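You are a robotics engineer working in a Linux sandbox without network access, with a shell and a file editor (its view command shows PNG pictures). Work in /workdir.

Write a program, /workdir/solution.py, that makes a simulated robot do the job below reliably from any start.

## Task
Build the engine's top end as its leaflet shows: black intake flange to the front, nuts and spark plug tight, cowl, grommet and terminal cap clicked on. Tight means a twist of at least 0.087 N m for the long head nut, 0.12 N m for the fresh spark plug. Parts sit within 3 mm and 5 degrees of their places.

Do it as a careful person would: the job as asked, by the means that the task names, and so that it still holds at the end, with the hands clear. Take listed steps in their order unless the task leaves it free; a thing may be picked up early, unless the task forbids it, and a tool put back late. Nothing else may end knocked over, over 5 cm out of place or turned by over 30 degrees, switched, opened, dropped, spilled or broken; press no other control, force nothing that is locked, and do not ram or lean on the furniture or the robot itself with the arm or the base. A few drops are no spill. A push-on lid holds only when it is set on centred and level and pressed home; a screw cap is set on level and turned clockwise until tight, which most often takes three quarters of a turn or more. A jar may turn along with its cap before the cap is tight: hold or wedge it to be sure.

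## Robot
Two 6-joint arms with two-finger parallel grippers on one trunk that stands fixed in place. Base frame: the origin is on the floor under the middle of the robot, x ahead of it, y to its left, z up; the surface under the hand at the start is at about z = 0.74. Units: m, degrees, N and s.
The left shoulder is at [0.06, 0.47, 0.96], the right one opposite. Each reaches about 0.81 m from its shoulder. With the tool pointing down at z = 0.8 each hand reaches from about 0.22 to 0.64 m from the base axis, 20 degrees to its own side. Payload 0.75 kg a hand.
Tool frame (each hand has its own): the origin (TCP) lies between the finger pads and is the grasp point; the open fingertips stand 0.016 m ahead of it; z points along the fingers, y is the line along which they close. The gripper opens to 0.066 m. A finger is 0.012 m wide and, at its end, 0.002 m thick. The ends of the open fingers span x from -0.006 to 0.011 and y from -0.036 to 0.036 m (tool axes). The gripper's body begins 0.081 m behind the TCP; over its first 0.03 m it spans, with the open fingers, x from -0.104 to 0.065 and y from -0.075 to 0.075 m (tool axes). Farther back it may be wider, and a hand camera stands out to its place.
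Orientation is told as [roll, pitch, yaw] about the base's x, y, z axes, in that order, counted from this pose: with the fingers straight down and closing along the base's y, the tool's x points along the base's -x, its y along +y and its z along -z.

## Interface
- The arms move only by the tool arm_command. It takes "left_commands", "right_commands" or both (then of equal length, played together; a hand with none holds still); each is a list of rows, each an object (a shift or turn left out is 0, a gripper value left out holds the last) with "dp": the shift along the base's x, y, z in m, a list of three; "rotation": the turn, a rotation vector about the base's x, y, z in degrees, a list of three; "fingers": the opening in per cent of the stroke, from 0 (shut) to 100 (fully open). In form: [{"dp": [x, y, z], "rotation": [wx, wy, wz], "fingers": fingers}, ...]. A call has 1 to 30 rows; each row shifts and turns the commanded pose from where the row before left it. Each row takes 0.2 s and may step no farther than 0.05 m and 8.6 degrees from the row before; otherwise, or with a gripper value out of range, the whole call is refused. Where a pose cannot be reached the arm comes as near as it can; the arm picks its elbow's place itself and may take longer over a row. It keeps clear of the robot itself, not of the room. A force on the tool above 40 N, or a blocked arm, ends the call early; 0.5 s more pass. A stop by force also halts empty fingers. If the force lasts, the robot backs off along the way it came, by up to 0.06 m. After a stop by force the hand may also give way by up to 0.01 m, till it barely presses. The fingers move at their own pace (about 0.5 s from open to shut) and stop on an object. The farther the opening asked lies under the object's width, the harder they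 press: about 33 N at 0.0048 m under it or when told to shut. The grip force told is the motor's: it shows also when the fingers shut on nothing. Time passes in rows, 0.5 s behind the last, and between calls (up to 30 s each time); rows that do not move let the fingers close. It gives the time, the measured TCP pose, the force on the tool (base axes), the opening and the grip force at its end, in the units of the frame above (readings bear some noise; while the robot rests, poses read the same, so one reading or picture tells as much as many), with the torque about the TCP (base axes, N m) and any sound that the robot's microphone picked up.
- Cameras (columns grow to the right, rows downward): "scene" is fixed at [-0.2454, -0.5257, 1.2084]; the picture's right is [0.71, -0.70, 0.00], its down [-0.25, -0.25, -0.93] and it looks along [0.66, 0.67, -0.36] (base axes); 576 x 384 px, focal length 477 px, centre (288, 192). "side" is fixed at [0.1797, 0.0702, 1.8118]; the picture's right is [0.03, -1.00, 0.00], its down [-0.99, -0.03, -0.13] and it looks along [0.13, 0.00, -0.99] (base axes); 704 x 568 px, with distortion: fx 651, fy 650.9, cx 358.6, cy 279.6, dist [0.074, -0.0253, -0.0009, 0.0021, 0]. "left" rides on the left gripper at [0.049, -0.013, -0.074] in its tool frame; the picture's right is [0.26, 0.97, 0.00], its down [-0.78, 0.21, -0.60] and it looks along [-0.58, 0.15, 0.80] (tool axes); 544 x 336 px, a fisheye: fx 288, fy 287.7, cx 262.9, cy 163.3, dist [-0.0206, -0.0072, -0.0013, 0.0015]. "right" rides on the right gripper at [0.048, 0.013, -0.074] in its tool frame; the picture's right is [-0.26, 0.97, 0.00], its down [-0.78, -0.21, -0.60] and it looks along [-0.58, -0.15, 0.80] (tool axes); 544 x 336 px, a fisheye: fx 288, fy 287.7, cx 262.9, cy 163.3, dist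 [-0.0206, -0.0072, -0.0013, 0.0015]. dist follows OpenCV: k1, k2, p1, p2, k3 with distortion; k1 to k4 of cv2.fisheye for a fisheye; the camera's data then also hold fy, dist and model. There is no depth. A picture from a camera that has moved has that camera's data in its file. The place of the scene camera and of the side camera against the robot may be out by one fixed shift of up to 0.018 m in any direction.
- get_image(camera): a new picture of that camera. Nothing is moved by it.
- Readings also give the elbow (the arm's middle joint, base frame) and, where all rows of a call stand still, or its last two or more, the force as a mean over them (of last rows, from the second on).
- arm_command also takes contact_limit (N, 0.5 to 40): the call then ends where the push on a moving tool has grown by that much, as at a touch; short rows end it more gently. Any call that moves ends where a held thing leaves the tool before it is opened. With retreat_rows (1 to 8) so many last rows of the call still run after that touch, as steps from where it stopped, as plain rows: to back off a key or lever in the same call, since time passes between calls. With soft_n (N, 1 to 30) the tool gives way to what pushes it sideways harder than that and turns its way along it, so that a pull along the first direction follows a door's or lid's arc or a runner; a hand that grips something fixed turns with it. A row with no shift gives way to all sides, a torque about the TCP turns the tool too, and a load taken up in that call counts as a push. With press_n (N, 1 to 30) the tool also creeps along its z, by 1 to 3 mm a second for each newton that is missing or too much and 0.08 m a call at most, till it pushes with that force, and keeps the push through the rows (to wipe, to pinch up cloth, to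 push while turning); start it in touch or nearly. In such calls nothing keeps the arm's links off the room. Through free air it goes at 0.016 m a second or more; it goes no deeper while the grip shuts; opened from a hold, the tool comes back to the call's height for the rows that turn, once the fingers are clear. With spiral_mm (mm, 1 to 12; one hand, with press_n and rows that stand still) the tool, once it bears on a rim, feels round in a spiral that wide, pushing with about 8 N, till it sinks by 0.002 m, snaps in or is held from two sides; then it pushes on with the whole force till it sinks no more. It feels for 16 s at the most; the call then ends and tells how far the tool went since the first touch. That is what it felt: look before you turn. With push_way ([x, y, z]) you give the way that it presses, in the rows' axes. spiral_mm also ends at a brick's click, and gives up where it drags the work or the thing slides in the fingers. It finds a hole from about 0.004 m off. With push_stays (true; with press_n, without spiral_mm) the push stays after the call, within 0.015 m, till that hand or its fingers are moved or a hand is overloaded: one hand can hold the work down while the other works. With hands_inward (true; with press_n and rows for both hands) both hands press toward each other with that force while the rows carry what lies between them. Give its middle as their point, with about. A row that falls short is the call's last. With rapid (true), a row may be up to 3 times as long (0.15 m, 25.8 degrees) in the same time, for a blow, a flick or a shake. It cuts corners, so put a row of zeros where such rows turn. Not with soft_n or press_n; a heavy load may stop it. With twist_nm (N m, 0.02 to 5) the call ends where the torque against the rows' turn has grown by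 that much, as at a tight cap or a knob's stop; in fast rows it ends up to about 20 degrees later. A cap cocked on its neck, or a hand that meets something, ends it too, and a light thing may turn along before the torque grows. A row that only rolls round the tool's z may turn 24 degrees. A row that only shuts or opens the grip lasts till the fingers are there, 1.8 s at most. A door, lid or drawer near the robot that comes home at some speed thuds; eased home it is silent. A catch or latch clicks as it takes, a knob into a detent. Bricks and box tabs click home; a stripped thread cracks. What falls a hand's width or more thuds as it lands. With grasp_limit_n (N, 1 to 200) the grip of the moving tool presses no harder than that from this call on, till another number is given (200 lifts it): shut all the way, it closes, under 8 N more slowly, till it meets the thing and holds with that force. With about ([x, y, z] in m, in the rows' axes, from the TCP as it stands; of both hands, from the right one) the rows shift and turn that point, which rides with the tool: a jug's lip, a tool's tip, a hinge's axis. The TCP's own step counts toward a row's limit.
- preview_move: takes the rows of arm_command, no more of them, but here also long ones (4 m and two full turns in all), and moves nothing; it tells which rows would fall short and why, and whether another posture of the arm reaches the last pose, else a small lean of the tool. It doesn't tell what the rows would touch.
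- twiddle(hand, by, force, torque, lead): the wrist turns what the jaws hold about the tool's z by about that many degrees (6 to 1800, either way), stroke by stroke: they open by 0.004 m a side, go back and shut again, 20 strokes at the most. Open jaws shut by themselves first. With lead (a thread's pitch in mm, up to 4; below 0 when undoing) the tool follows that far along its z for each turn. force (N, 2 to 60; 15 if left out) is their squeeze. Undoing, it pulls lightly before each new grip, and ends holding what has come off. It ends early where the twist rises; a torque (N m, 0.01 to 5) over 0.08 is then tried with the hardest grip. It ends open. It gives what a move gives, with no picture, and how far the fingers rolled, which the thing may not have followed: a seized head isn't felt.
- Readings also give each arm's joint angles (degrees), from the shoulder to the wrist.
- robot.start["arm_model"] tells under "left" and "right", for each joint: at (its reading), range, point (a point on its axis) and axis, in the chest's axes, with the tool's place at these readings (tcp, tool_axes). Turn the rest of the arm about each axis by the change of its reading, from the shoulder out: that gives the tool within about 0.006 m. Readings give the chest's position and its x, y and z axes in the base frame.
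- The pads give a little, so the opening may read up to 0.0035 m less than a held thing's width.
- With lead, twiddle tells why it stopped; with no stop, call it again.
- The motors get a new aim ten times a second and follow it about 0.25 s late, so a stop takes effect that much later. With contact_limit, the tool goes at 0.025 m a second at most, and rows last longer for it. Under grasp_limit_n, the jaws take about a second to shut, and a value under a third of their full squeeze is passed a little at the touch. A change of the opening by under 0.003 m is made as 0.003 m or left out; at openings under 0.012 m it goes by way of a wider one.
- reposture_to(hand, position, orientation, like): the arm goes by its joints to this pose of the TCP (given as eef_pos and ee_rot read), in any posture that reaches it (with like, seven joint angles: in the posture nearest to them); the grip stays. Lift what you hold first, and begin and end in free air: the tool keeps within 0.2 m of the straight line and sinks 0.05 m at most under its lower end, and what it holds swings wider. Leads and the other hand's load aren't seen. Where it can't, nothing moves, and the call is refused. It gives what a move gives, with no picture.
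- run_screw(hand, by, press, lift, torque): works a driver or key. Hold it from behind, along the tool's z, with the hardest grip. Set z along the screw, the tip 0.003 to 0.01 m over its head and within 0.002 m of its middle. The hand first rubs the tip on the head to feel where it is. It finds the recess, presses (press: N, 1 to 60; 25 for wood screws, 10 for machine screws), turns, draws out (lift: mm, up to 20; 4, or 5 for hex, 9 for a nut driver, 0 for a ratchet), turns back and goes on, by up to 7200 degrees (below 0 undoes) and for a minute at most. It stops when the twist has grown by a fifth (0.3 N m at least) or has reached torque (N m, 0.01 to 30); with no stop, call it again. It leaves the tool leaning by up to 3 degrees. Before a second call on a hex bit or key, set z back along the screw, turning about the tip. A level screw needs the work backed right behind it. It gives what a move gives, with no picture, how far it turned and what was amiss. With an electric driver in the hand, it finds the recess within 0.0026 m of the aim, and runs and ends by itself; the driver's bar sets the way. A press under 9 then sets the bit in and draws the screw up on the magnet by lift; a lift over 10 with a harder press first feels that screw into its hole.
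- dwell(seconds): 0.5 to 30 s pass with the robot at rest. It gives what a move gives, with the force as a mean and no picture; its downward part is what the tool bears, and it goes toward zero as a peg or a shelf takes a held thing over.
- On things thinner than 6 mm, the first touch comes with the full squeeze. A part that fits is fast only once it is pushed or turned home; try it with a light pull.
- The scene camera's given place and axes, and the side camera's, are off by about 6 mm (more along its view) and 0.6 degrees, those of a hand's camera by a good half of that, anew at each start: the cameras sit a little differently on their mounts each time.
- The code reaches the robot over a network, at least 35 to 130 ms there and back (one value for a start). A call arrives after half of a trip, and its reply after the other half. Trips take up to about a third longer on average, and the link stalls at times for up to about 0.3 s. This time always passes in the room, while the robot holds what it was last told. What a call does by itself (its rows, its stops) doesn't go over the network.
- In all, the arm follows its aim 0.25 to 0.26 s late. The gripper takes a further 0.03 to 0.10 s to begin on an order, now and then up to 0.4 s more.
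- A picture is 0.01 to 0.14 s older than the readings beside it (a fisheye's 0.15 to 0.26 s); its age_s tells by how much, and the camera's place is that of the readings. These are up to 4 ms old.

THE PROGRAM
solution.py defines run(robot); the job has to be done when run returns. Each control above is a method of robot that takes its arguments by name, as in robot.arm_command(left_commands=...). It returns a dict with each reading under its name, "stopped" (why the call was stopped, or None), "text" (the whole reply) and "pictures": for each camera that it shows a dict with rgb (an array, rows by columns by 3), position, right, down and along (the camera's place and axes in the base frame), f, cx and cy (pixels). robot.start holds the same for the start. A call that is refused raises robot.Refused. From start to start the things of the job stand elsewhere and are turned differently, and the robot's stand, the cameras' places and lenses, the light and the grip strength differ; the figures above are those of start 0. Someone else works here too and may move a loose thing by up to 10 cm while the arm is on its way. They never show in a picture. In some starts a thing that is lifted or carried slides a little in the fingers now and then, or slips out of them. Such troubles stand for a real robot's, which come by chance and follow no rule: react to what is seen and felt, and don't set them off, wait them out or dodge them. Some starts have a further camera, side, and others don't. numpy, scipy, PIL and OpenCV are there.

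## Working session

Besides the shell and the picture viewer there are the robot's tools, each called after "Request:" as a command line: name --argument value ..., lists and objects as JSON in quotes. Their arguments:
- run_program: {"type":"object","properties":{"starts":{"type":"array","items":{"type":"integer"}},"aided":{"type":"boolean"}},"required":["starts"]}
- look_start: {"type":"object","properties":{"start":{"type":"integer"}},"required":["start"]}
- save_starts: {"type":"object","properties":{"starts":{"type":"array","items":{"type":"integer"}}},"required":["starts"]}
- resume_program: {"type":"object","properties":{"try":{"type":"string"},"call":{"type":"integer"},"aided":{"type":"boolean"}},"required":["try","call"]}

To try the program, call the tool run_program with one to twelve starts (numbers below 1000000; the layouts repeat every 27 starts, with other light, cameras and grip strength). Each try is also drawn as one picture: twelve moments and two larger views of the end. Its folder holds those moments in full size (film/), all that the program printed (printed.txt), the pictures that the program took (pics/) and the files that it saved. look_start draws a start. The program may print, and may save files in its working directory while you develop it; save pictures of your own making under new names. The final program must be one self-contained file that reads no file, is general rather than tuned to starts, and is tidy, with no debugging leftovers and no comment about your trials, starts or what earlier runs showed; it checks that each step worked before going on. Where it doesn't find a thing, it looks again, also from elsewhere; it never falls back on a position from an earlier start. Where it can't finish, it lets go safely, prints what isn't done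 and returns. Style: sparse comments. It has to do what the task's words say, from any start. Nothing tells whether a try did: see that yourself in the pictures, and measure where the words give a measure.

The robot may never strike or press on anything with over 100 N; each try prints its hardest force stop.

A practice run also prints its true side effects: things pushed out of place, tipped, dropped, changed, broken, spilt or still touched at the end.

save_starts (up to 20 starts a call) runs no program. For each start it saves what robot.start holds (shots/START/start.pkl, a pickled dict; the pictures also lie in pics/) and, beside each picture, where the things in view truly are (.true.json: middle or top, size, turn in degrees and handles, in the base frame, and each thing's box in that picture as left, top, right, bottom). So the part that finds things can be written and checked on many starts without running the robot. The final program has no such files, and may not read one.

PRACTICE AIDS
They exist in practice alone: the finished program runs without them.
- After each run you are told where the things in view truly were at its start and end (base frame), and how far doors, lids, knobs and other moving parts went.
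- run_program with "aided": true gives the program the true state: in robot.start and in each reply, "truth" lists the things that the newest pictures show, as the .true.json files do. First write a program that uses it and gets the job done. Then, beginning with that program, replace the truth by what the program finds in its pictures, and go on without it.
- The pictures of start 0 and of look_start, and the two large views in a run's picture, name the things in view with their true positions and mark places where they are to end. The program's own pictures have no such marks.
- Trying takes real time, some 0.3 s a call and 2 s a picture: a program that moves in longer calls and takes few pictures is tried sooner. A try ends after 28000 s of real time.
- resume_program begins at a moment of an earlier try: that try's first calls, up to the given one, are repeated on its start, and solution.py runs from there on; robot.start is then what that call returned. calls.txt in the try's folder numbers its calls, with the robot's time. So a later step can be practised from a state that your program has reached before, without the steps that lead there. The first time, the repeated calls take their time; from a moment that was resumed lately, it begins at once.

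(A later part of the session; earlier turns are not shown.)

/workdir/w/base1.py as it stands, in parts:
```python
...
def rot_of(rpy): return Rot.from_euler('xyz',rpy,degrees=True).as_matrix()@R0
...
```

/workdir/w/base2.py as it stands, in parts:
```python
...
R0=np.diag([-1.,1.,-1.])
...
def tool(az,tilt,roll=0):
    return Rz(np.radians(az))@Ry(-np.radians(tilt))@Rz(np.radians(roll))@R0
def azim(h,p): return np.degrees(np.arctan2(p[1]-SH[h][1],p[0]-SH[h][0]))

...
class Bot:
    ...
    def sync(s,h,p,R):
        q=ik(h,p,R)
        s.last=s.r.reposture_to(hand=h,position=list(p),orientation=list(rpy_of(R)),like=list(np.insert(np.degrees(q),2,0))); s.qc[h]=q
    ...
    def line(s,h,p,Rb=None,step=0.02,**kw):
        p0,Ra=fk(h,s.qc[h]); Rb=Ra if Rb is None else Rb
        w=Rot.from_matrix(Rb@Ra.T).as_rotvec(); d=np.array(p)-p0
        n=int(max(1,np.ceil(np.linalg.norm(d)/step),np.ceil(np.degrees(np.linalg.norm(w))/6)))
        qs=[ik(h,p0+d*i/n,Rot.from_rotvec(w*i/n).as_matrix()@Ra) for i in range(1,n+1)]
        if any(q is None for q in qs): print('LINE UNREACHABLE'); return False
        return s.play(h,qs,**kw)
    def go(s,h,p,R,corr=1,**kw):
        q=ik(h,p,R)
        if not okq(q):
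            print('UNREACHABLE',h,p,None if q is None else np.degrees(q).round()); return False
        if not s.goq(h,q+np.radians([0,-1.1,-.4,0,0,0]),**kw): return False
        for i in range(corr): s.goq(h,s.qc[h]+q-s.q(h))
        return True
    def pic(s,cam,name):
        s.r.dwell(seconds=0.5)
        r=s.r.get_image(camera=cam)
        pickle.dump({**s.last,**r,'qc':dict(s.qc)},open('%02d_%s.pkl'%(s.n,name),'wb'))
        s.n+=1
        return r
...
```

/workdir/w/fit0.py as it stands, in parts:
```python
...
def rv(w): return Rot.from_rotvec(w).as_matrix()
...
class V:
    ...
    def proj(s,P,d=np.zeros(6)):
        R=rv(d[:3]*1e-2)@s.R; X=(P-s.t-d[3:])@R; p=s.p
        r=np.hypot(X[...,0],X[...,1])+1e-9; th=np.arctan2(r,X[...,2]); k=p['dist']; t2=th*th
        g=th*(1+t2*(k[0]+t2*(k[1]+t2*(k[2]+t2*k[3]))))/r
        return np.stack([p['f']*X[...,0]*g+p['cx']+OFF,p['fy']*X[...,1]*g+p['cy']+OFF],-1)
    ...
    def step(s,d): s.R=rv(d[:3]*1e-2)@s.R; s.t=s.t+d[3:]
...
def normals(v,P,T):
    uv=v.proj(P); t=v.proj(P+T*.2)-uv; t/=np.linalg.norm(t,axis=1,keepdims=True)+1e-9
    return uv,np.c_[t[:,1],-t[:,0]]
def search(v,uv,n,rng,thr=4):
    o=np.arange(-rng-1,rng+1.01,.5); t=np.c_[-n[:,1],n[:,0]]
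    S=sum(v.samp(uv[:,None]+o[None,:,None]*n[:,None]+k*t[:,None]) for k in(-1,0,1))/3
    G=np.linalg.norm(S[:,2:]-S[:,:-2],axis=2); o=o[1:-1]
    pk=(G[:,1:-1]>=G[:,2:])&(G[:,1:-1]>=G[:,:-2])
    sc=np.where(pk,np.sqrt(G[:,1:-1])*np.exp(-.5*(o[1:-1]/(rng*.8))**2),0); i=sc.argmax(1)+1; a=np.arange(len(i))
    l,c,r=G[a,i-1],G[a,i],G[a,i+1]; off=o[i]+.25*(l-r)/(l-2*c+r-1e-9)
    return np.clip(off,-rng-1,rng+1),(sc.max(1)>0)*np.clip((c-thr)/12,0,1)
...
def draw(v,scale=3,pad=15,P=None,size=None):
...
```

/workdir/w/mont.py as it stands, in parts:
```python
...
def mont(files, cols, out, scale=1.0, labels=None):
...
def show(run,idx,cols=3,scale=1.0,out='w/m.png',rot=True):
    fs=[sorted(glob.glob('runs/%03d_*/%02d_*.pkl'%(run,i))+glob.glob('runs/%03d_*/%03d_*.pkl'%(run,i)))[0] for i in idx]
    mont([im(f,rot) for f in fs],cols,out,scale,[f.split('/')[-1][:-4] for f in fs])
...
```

```bash
cd /workdir; cat w/base2.py > solution.py; cat >> solution.py <<'E'
def fing(b,h,f):
    b.last=b.r.arm_command(**{h+'_commands':[dict(fingers=f)]+[dict()]*4})
def run(robot):
    b=Bot(robot)
    b.sync('left',[0.3,0.4,1.0],tool(0,0)); b.sync('right',[0.3,-0.3,1.0],tool(30,0))
    for h,p in (('left',[0.46,0.33,0.86]),('right',[0.40,-0.33,0.86])):
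        b.go(h,p,tool(azim(h,p),0))
        for f in (100,80,60,40,25,15,0):
            fing(b,h,f); b.pic(h,'own%d'%f); print(h,f,b.last[h+'_finger_gap'],b.last[h+'_grip_force'])
        fing(b,h,100)
        b.go(h,[p[0]-.1,p[1],1.0],tool(azim(h,p),0))
    P=np.array([0.33,0.10,0.93])
    fing(b,'left',40)
    b.go('right',[0.27,-0.13,0.97],tool(60,50))
    for roll in (0,45,90,135,-45,-90):
        b.go('left',P,tool(azim('left',P),0,roll)); b.pic('left','L%d'%roll)
        b.go('right',[0.27,-0.02,0.98],tool(62,45)); b.pic('right','far%d'%roll)
        if roll in(0,90):
            b.go('right',[0.30,0.035,0.945],tool(62,55)); b.pic('right','near%d'%roll)
        b.go('right',[0.25,-0.08,1.0],tool(62,45))
    b.go('right',[0.3,-0.3,1.0],tool(30,0))
E
```

```text
(no output)
```

Request:
run_program --starts '[0]' --aided true

```text
start 0: the program ran to its end; ended at 127 s after 121 calls; force stops 0; side effects: none; picture: runs/010_start0/film.png
truly, at the start (base frame, m): base gasket middle [0.305, 0.3, 0.756], turned -90.0 degrees; cylinder barrel middle [0.309, 0.404, 0.764], turned -166.0 degrees; copper head gasket middle [0.304, 0.21, 0.756], turned -88.0 degrees; cylinder head middle [0.531, 0.213, 0.754], turned 114.0 degrees; head washer middle [0.281, -0.141, 0.747], turned -85.0 degrees; head washer middle [0.285, -0.173, 0.756], turned -90.0 degrees; head washer middle [0.284, -0.205, 0.747], turned -88.0 degrees; head washer middle [0.285, -0.251, 0.751], turned -88.0 degrees; long head nut middle [0.427, -0.07, 0.748], turned -81.0 degrees; long head nut middle [0.264, -0.065, 0.748], turned -127.0 degrees; long head nut middle [0.351, -0.142, 0.748], turned -102.0 degrees; long head nut middle [0.319, -0.155, 0.748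], turned -92.0 degrees; fresh spark plug middle [0.415, -0.12, 0.767], turned -90.0 degrees; red cowl middle [0.45, -0.223, 0.761], turned 48.0 degrees; cowl grommet middle [0.507, -0.106, 0.747], turned -97.0 degrees; terminal cap middle [0.56, -0.138, 0.756], turned -68.0 degrees
truly, at the end (base frame, m): base gasket middle [0.305, 0.3, 0.756], turned -90.0 degrees; cylinder barrel middle [0.309, 0.404, 0.764], turned -166.0 degrees; copper head gasket middle [0.304, 0.21, 0.756], turned -88.0 degrees; cylinder head middle [0.531, 0.213, 0.754], turned 114.0 degrees; head washer middle [0.281, -0.141, 0.747], turned -85.0 degrees; head washer middle [0.285, -0.173, 0.756], turned -90.0 degrees; head washer middle [0.284, -0.205, 0.747], turned -88.0 degrees; head washer middle [0.285, -0.251, 0.751], turned -88.0 degrees; long head nut middle [0.427, -0.07, 0.748], turned -81.0 degrees; long head nut middle [0.264, -0.065, 0.748], turned -127.0 degrees; long head nut middle [0.351, -0.142, 0.748], turned -102.0 degrees; long head nut middle [0.319, -0.155, 0.748], turned -92.0 degrees; fresh spark plug middle [0.415, -0.12, 0.767], turned -90.0 degrees; red cowl middle [0.45, -0.223, 0.761], turned 48.0 degrees; cowl grommet middle [0.507, -0.106, 0.747], turned -97.0 degrees; terminal cap middle [0.56, -0.138, 0.756], turned -68.0 degrees
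left 100 0.0661 0.1
left 80 0.0529 0.0
left 60 0.04 0.0
left 40 0.0259 0.1
left 25 0.0169 0.1
left 15 0.0101 0.0
left 0 0.0 25.6
right 100 0.0661 0.0
right 80 0.0529 0.1
right 60 0.04 0.2
right 40 0.0259 0.0
right 25 0.0169 0.0
right 15 0.0101 0.1
right 0 0.0 25.5
UNREACHABLE right [0.27, -0.13, 0.97] [ 57. -12. 136.  19.   6. -21.]
UNREACHABLE right [0.3, 0.035, 0.945] [ 66.  18. 107. -73.   3.  75.]
UNREACHABLE right [0.3, 0.035, 0.945] [ 66.  18. 107. -73.   3.  75.]
```

```bash
cd /workdir; ls runs/010_start0/*.pkl | xargs -n1 basename | tr '\n' ' '; python -c "
import sys; sys.path.insert(0,'w')
from mont import *
show(10,[0,3,6,10,15,17,18,20,22,23,25,27],3,1.0)
"
```

```text
00_own100.pkl 01_own80.pkl 02_own60.pkl 03_own40.pkl 04_own25.pkl 05_own15.pkl 06_own0.pkl 07_own100.pkl 08_own80.pkl 09_own60.pkl 10_own40.pkl 11_own25.pkl 12_own15.pkl 13_own0.pkl 14_L0.pkl 15_far0.pkl 16_near0.pkl 17_L45.pkl 18_far45.pkl 19_L90.pkl 20_far90.pkl 21_near90.pkl 22_L135.pkl 23_far135.pkl 24_L-45.pkl 25_far-45.pkl 26_L-90.pkl 27_far-90.pkl 
```

View /workdir/w/m.png

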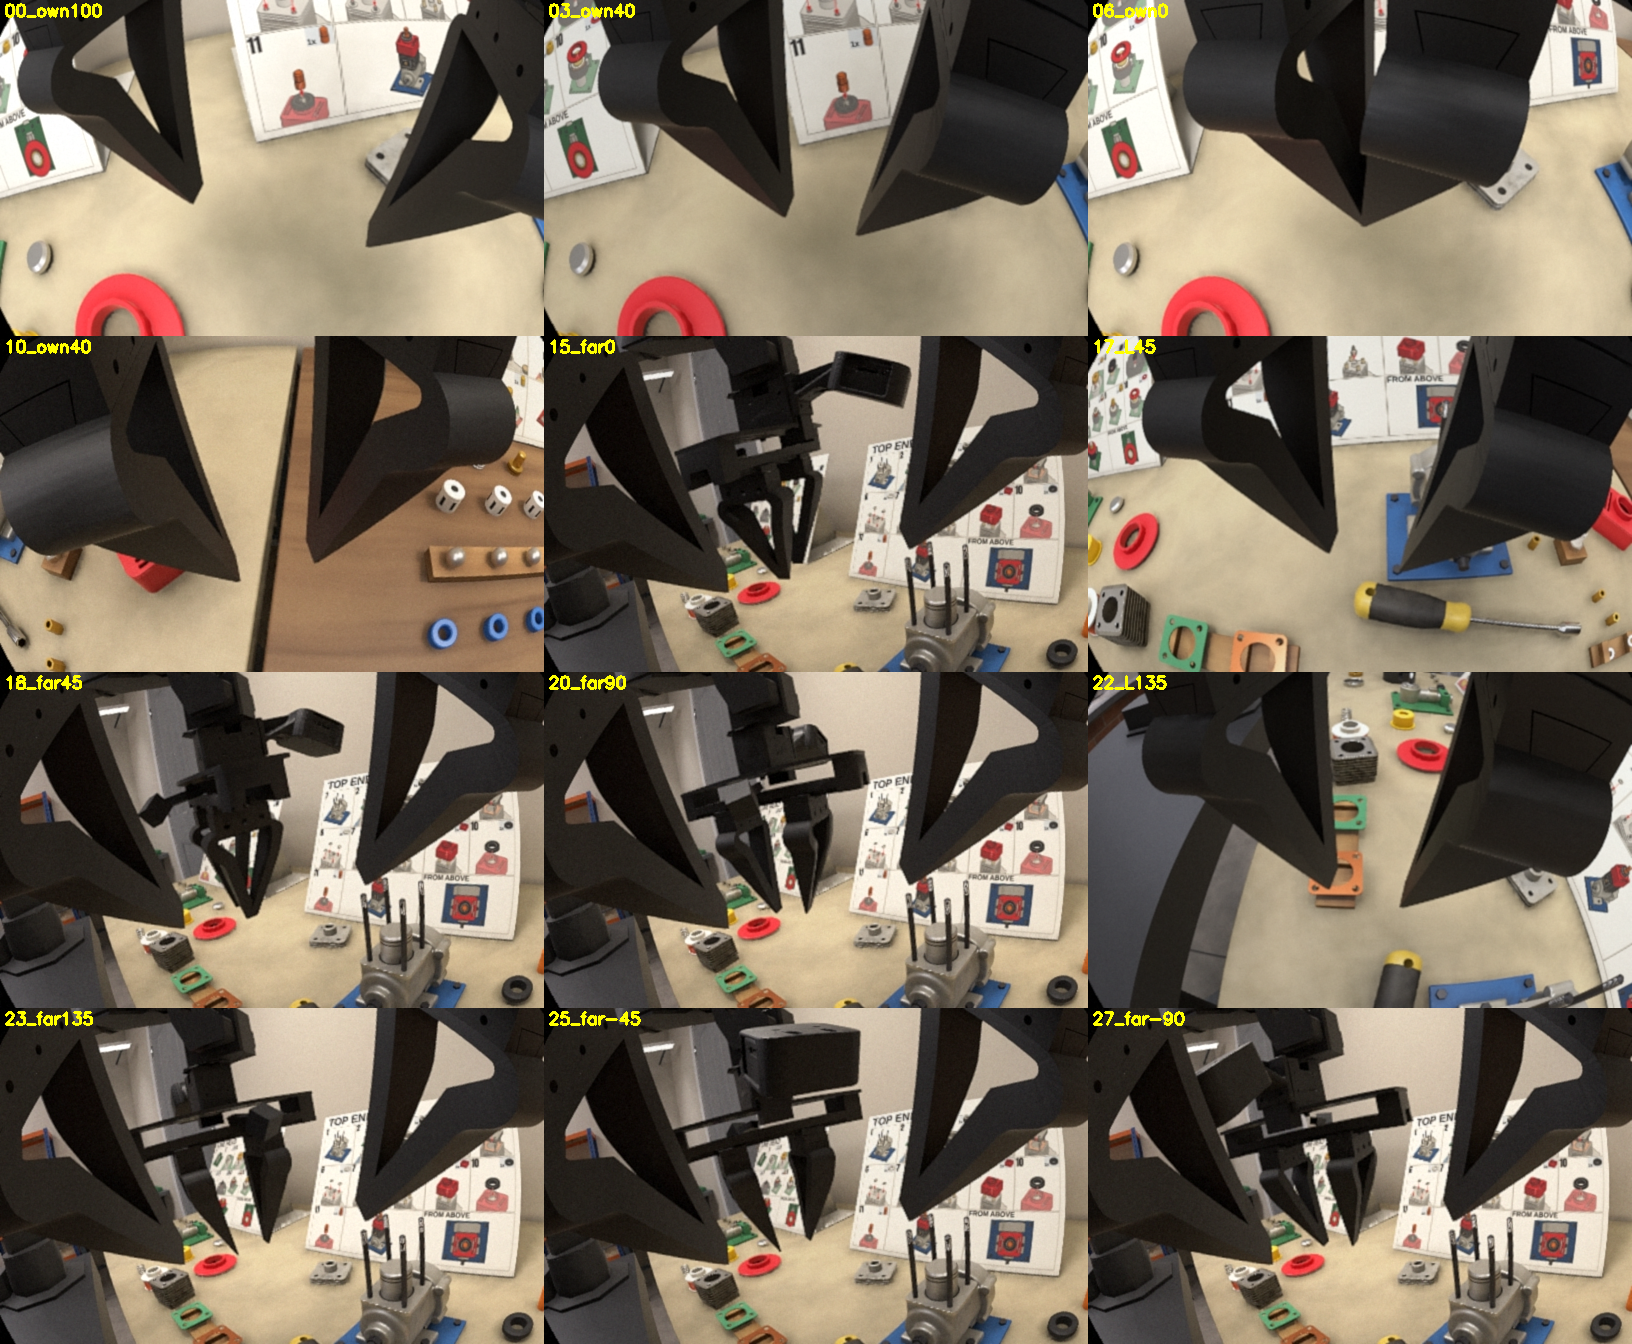

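```bash
cd /workdir; cat > w/f1.py <<'E'
import sys; sys.path.insert(0,'w')
exec(open('w/base1.py').read().split('class Bot')[0])
from fit0 import *; from mont import mont
CAL={'left':([1.09,1.08,-1.23,-3.75,1.42,-1.94],[-.18,-.09,.86,3.23,.4,-2.31]),'right':([-1.3,.11,-.14,3.05,.87,-2.57],[-.17,-.67,.56,.09,-3.86,1.57])}
def toolview(v,cal=True):
    h=v.h; R=rot_of(v.r[h+'_ee_rot']); p=np.array(v.r[h+'_eef_pos'])*1e3
    Rm=R.T@v.R0; tm=R.T@(v.t0-p); m=np.array(CAL[h][1])*cal
    v.R=rv(np.radians(m[:3]))@Rm; v.t=tm+m[3:]; v.R0=v.R.copy(); v.t0=v.t.copy(); v.mask=None; v.gap=v.r[h+'_finger_gap']*1e3
    return v
def grid(a,x0,z0,res):
    for x in range(-40,41,10):
        u=int((x-x0)/res); cv2.line(a,(u,0),(u,a.shape[0]),(0,255,0) if x==0 else (0,120,0),1)
    for z in range(-80,31,10):
        u=int((z-z0)/res); cv2.line(a,(0,u),(a.shape[1],u),(0,255,0) if z==0 else (0,120,0),1)
    return a
if __name__=='__main__':
  ims=[]
  for i,sg in ((0,1),(0,-1),(3,1),(7,1),(7,-1),(10,-1)):
    v=toolview(V(10,i)); print(v.t,v.R.T)
    X,Z=np.meshgrid(np.arange(-35,35,.15),np.arange(-65,25,.15))
    uv=v.proj(np.stack([X,0*X+sg*v.gap/2,Z],-1)).astype(np.float32)
    a=cv2.remap((np.sqrt(v.rgb[:,:,::-1]/255.)*255).astype(np.uint8),uv[...,0],uv[...,1],cv2.INTER_CUBIC)
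    ims.append(grid(a,-35,-65,.15))
  mont(ims,3,'w/m.png')
E
python w/f1.py | head -8
```

```text
[ 50.44  -12.87  -75.387] [[ 0.242  0.97  -0.004]
 [-0.778  0.192 -0.599]
 [-0.58   0.149  0.801]]
[ 50.44  -12.87  -75.387] [[ 0.242  0.97  -0.004]
 [-0.778  0.192 -0.599]
 [-0.58   0.149  0.801]]
[ 50.551 -12.701 -75.626] [[ 0.242  0.97  -0.003]
 [-0.778  0.192 -0.598]
```

View /workdir/w/m.png

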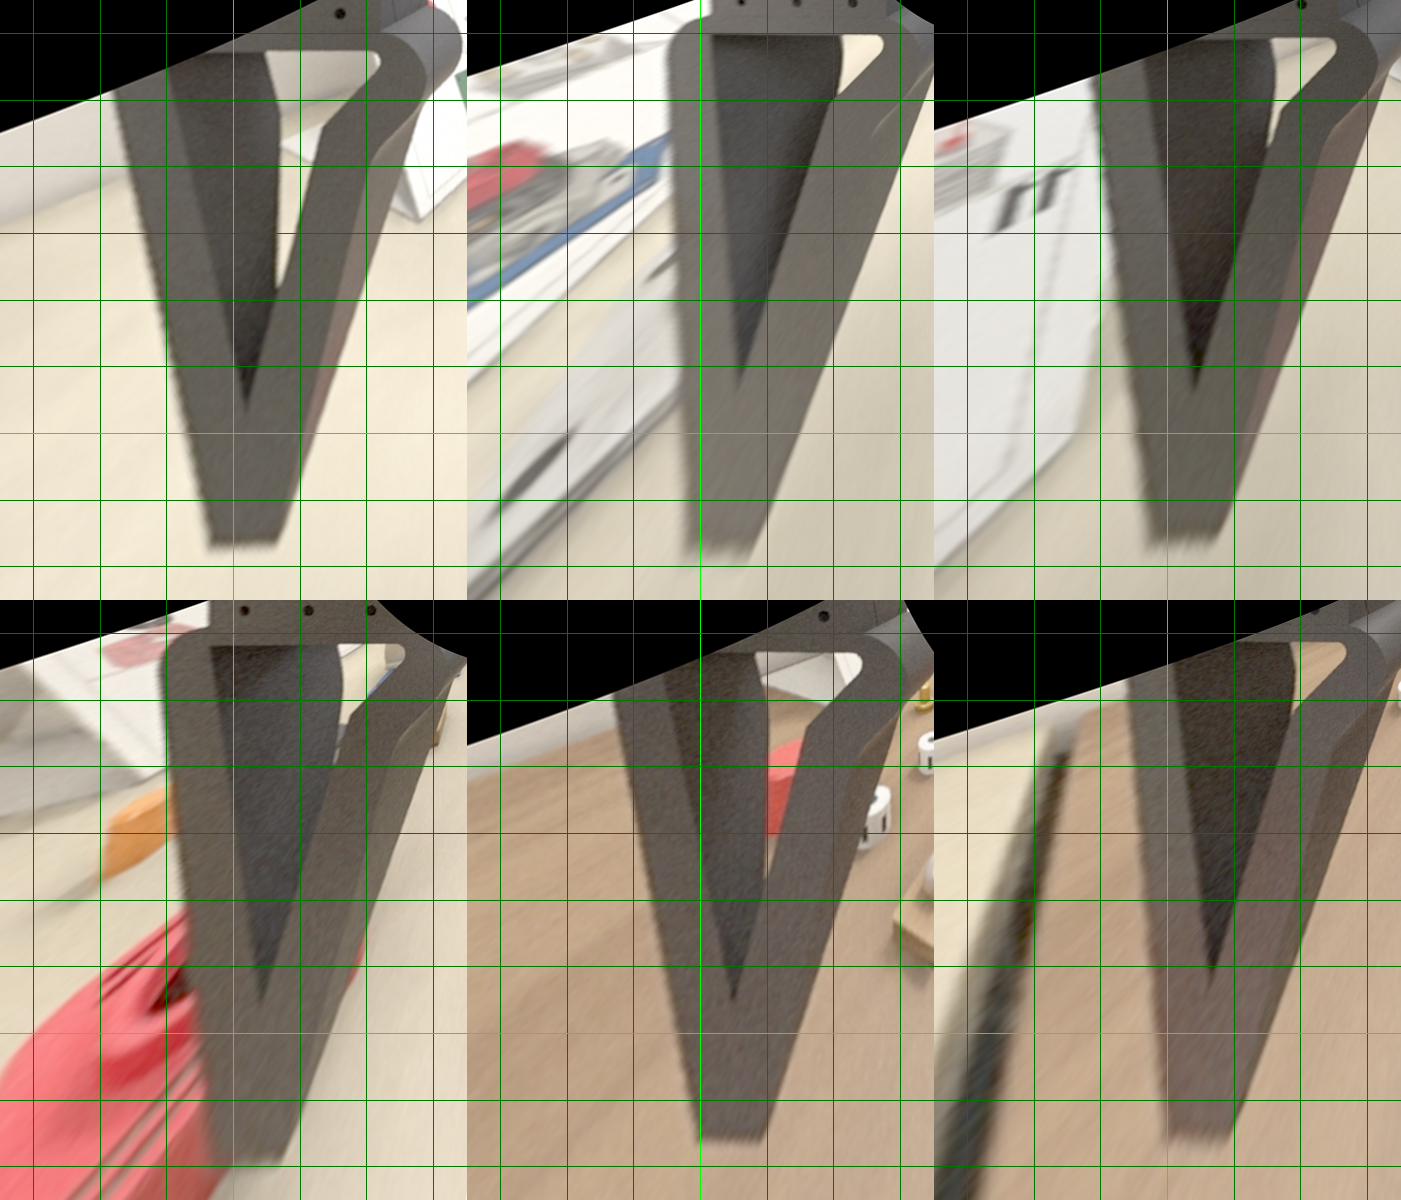

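```bash
cd /workdir; cat > w/f2.py <<'E'
exec(open('w/f1.py').read().split("if __name__")[0])
from scipy.optimize import least_squares
def fm(p,gap,eye):
    L=[]
    for s in(1,-1):
        def I(d,side): return [p['xc']+side*p['w0']+(-p['a'] if side<0 else p['a2'])*d, s*(gap/2+p['y0']+p['k']*d), p['zt']-d]
        def O(d): return [p['xc']+p['w1']+p['b']*d, s*(gap/2+p['t0']+p['m']*d), p['zt']-d]
        def W(d,side): return [p['xw']+(-p['a'] if side<0 else p['a2'])*(d-p['dw']), s*(gap/2+p['y0']+p['k']*d), p['zt']-d]
        L+=[seg(I(2,-1),I(58,-1),20),seg(O(2),O(50),20),seg(np.add(I(0,-1),[1.5,0,0]),np.add(I(0,1),[-1.5,0,0]),6),seg(W(28,1),W(58,1),10),seg(W(28,-1),W(58,-1),10),
            seg(np.add(W(p['dt'],1),[-8,0,0]),np.add(W(p['dt'],1),[3,0,0]),6)]
    return cat(L)
par=dict(xc=2.5,w0=5,a=.22,a2=.22,y0=0,k=.02,zt=16.5,w1=5,b=.22,t0=1,m=.28,xw=2.5,dw=20,dt=74)
groups={'left':[toolview(V(10,i)) for i in(0,1,2,3)],'right':[toolview(V(10,i)) for i in(7,8,9,10)]}
for g in groups.values():
    for v in g: v.img=cv2.GaussianBlur(np.log(v.rgb.astype(np.float32)+12)*80,(0,0),0.6); v.R=g[0].R.copy(); v.t=g[0].t.copy()
def solve(free,rngs):
  for rng in rngs:
    obs=[]
    for k,g in enumerate(groups.values()):
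        for v in g:
            P,T=fm(par,v.gap,v.t); uv,n=normals(v,P,T); off,w=search(v,uv,n,rng,2); w=w*v.ok(uv); v.dbg=(uv,n,off,w); obs.append((k,v,uv+n*off[:,None],n,w))
    def res(x):
        p={**par,**dict(zip(free,x[20:]))}; r=[]
        for i,(k,v,u,n,w) in enumerate(obs):
            r.append(((v.proj(fm(p,v.gap+x[12+i],v.t)[0],x[6*k:6*k+6])-u)*n).sum(1)*w)
        pri=[np.r_[Rot.from_matrix(rv(x[6*k:6*k+3]*.01)@g[0].R@g[0].R0.T).as_rotvec(degrees=True)/.5,(g[0].t+x[6*k+3:6*k+6]-g[0].t0)/2]*.3 for k,g in enumerate(groups.values())]
        return np.r_[np.concatenate(r),np.concatenate(pri),x[12:20]*np.array([30,1,1,1]*2)]
    s=least_squares(res,np.r_[np.zeros(20),[par[f] for f in free]],loss='cauchy',f_scale=rng*.25)
    par.update(zip(free,s.x[20:]))
    for k,g in enumerate(groups.values()):
        for v in g: v.step(s.x[6*k:6*k+6])
  print({k:round(float(x),3) for k,x in par.items()},np.median(abs(s.fun[abs(s.fun)>0])),s.x[12:20])
solve(['xc','k','zt','m','y0'],(10,8,6,5))
solve([k for k in par if k not in('w1',)],(6,4,3,2,2,1.5))
for g in groups.values(): v=g[0]; print(v.t,v.t-v.t0,Rot.from_matrix(v.R@v.R0.T).as_rotvec(degrees=True))
for g in groups.values():
    for v in g: v.rgb=(np.sqrt(v.rgb/255.)*255).astype(np.uint8)
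mont([draw(v,size=800) for g in groups.values() for v in (g[0],g[3])],2,'w/m.png')
E
python w/f2.py
```

```text
{'xc': 2.161, 'w0': 5.0, 'a': 0.22, 'a2': 0.22, 'y0': 0.088, 'k': 0.044, 'zt': 17.445, 'w1': 5.0, 'b': 0.22, 't0': 1.0, 'm': 0.421, 'xw': 2.5, 'dw': 20.0, 'dt': 74.0} 0.4813065380783115 [ 0.007  0.077 -0.042  0.616 -0.016  0.467  0.528  0.757]
{'xc': 2.48, 'w0': 4.456, 'a': 0.36, 'a2': 0.208, 'y0': 0.086, 'k': 0.102, 'zt': 17.434, 'w1': 5.0, 'b': 0.206, 't0': 2.527, 'm': 0.432, 'xw': 1.45, 'dw': 18.073, 'dt': 71.711} 0.10898514332843187 [ 0.001  0.174  0.018  0.101 -0.201 -0.025 -0.138 -0.046]
[ 50.962 -13.584 -75.4  ] [ 0.523 -0.714 -0.013] [ 0.253  0.099 -1.18 ]
[ 47.535   8.723 -72.438] [-0.523 -0.192  0.013] [-0.123  0.115 -0.709]
```

View /workdir/w/m.png

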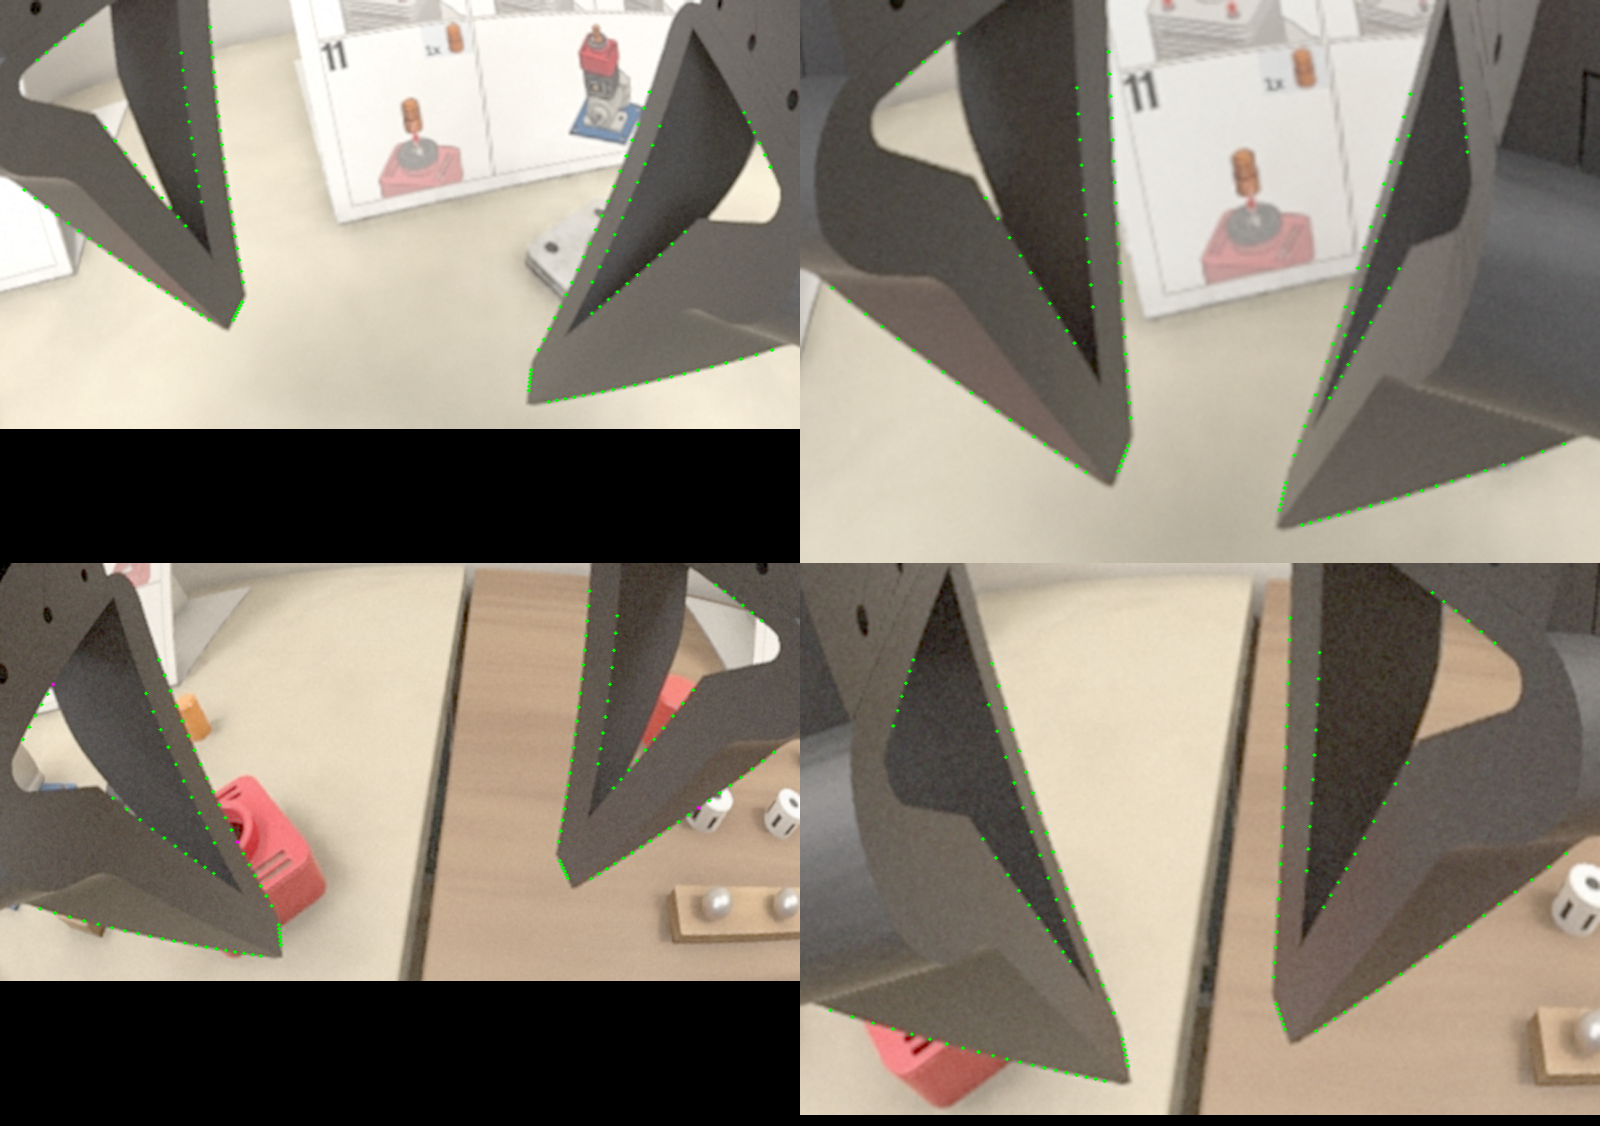

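```bash
cd /workdir; grep "^others" runs/007_start0/printed.txt; python - <<'E'
import sys; sys.path.insert(0,'w')
from mont import *
import cv2
fs=['shots/%d/pics/000_side.png'%i for i in (2,7,11,14,17,18,22,24,25)]
mont([cv2.imread(f)[40:420] for f in fs],3,'w/m.png',0.95,[f.split('/')[1] for f in fs])
E
```

```text
others [-0.14 -0.13 -0.02 -0.22 -0.07 -0.63] [ 0.6  -0.    0.15  0.51  0.24  0.42]
others [-0.02 -1.42  0.13 -0.4  -0.53 -0.35] [0.19 0.32 0.54 0.34 0.27 0.39]
others [ 0.12 -1.47  0.01 -0.34 -0.31 -0.63] [ 0.21 -1.4   1.58  0.53  0.52  0.62]
```

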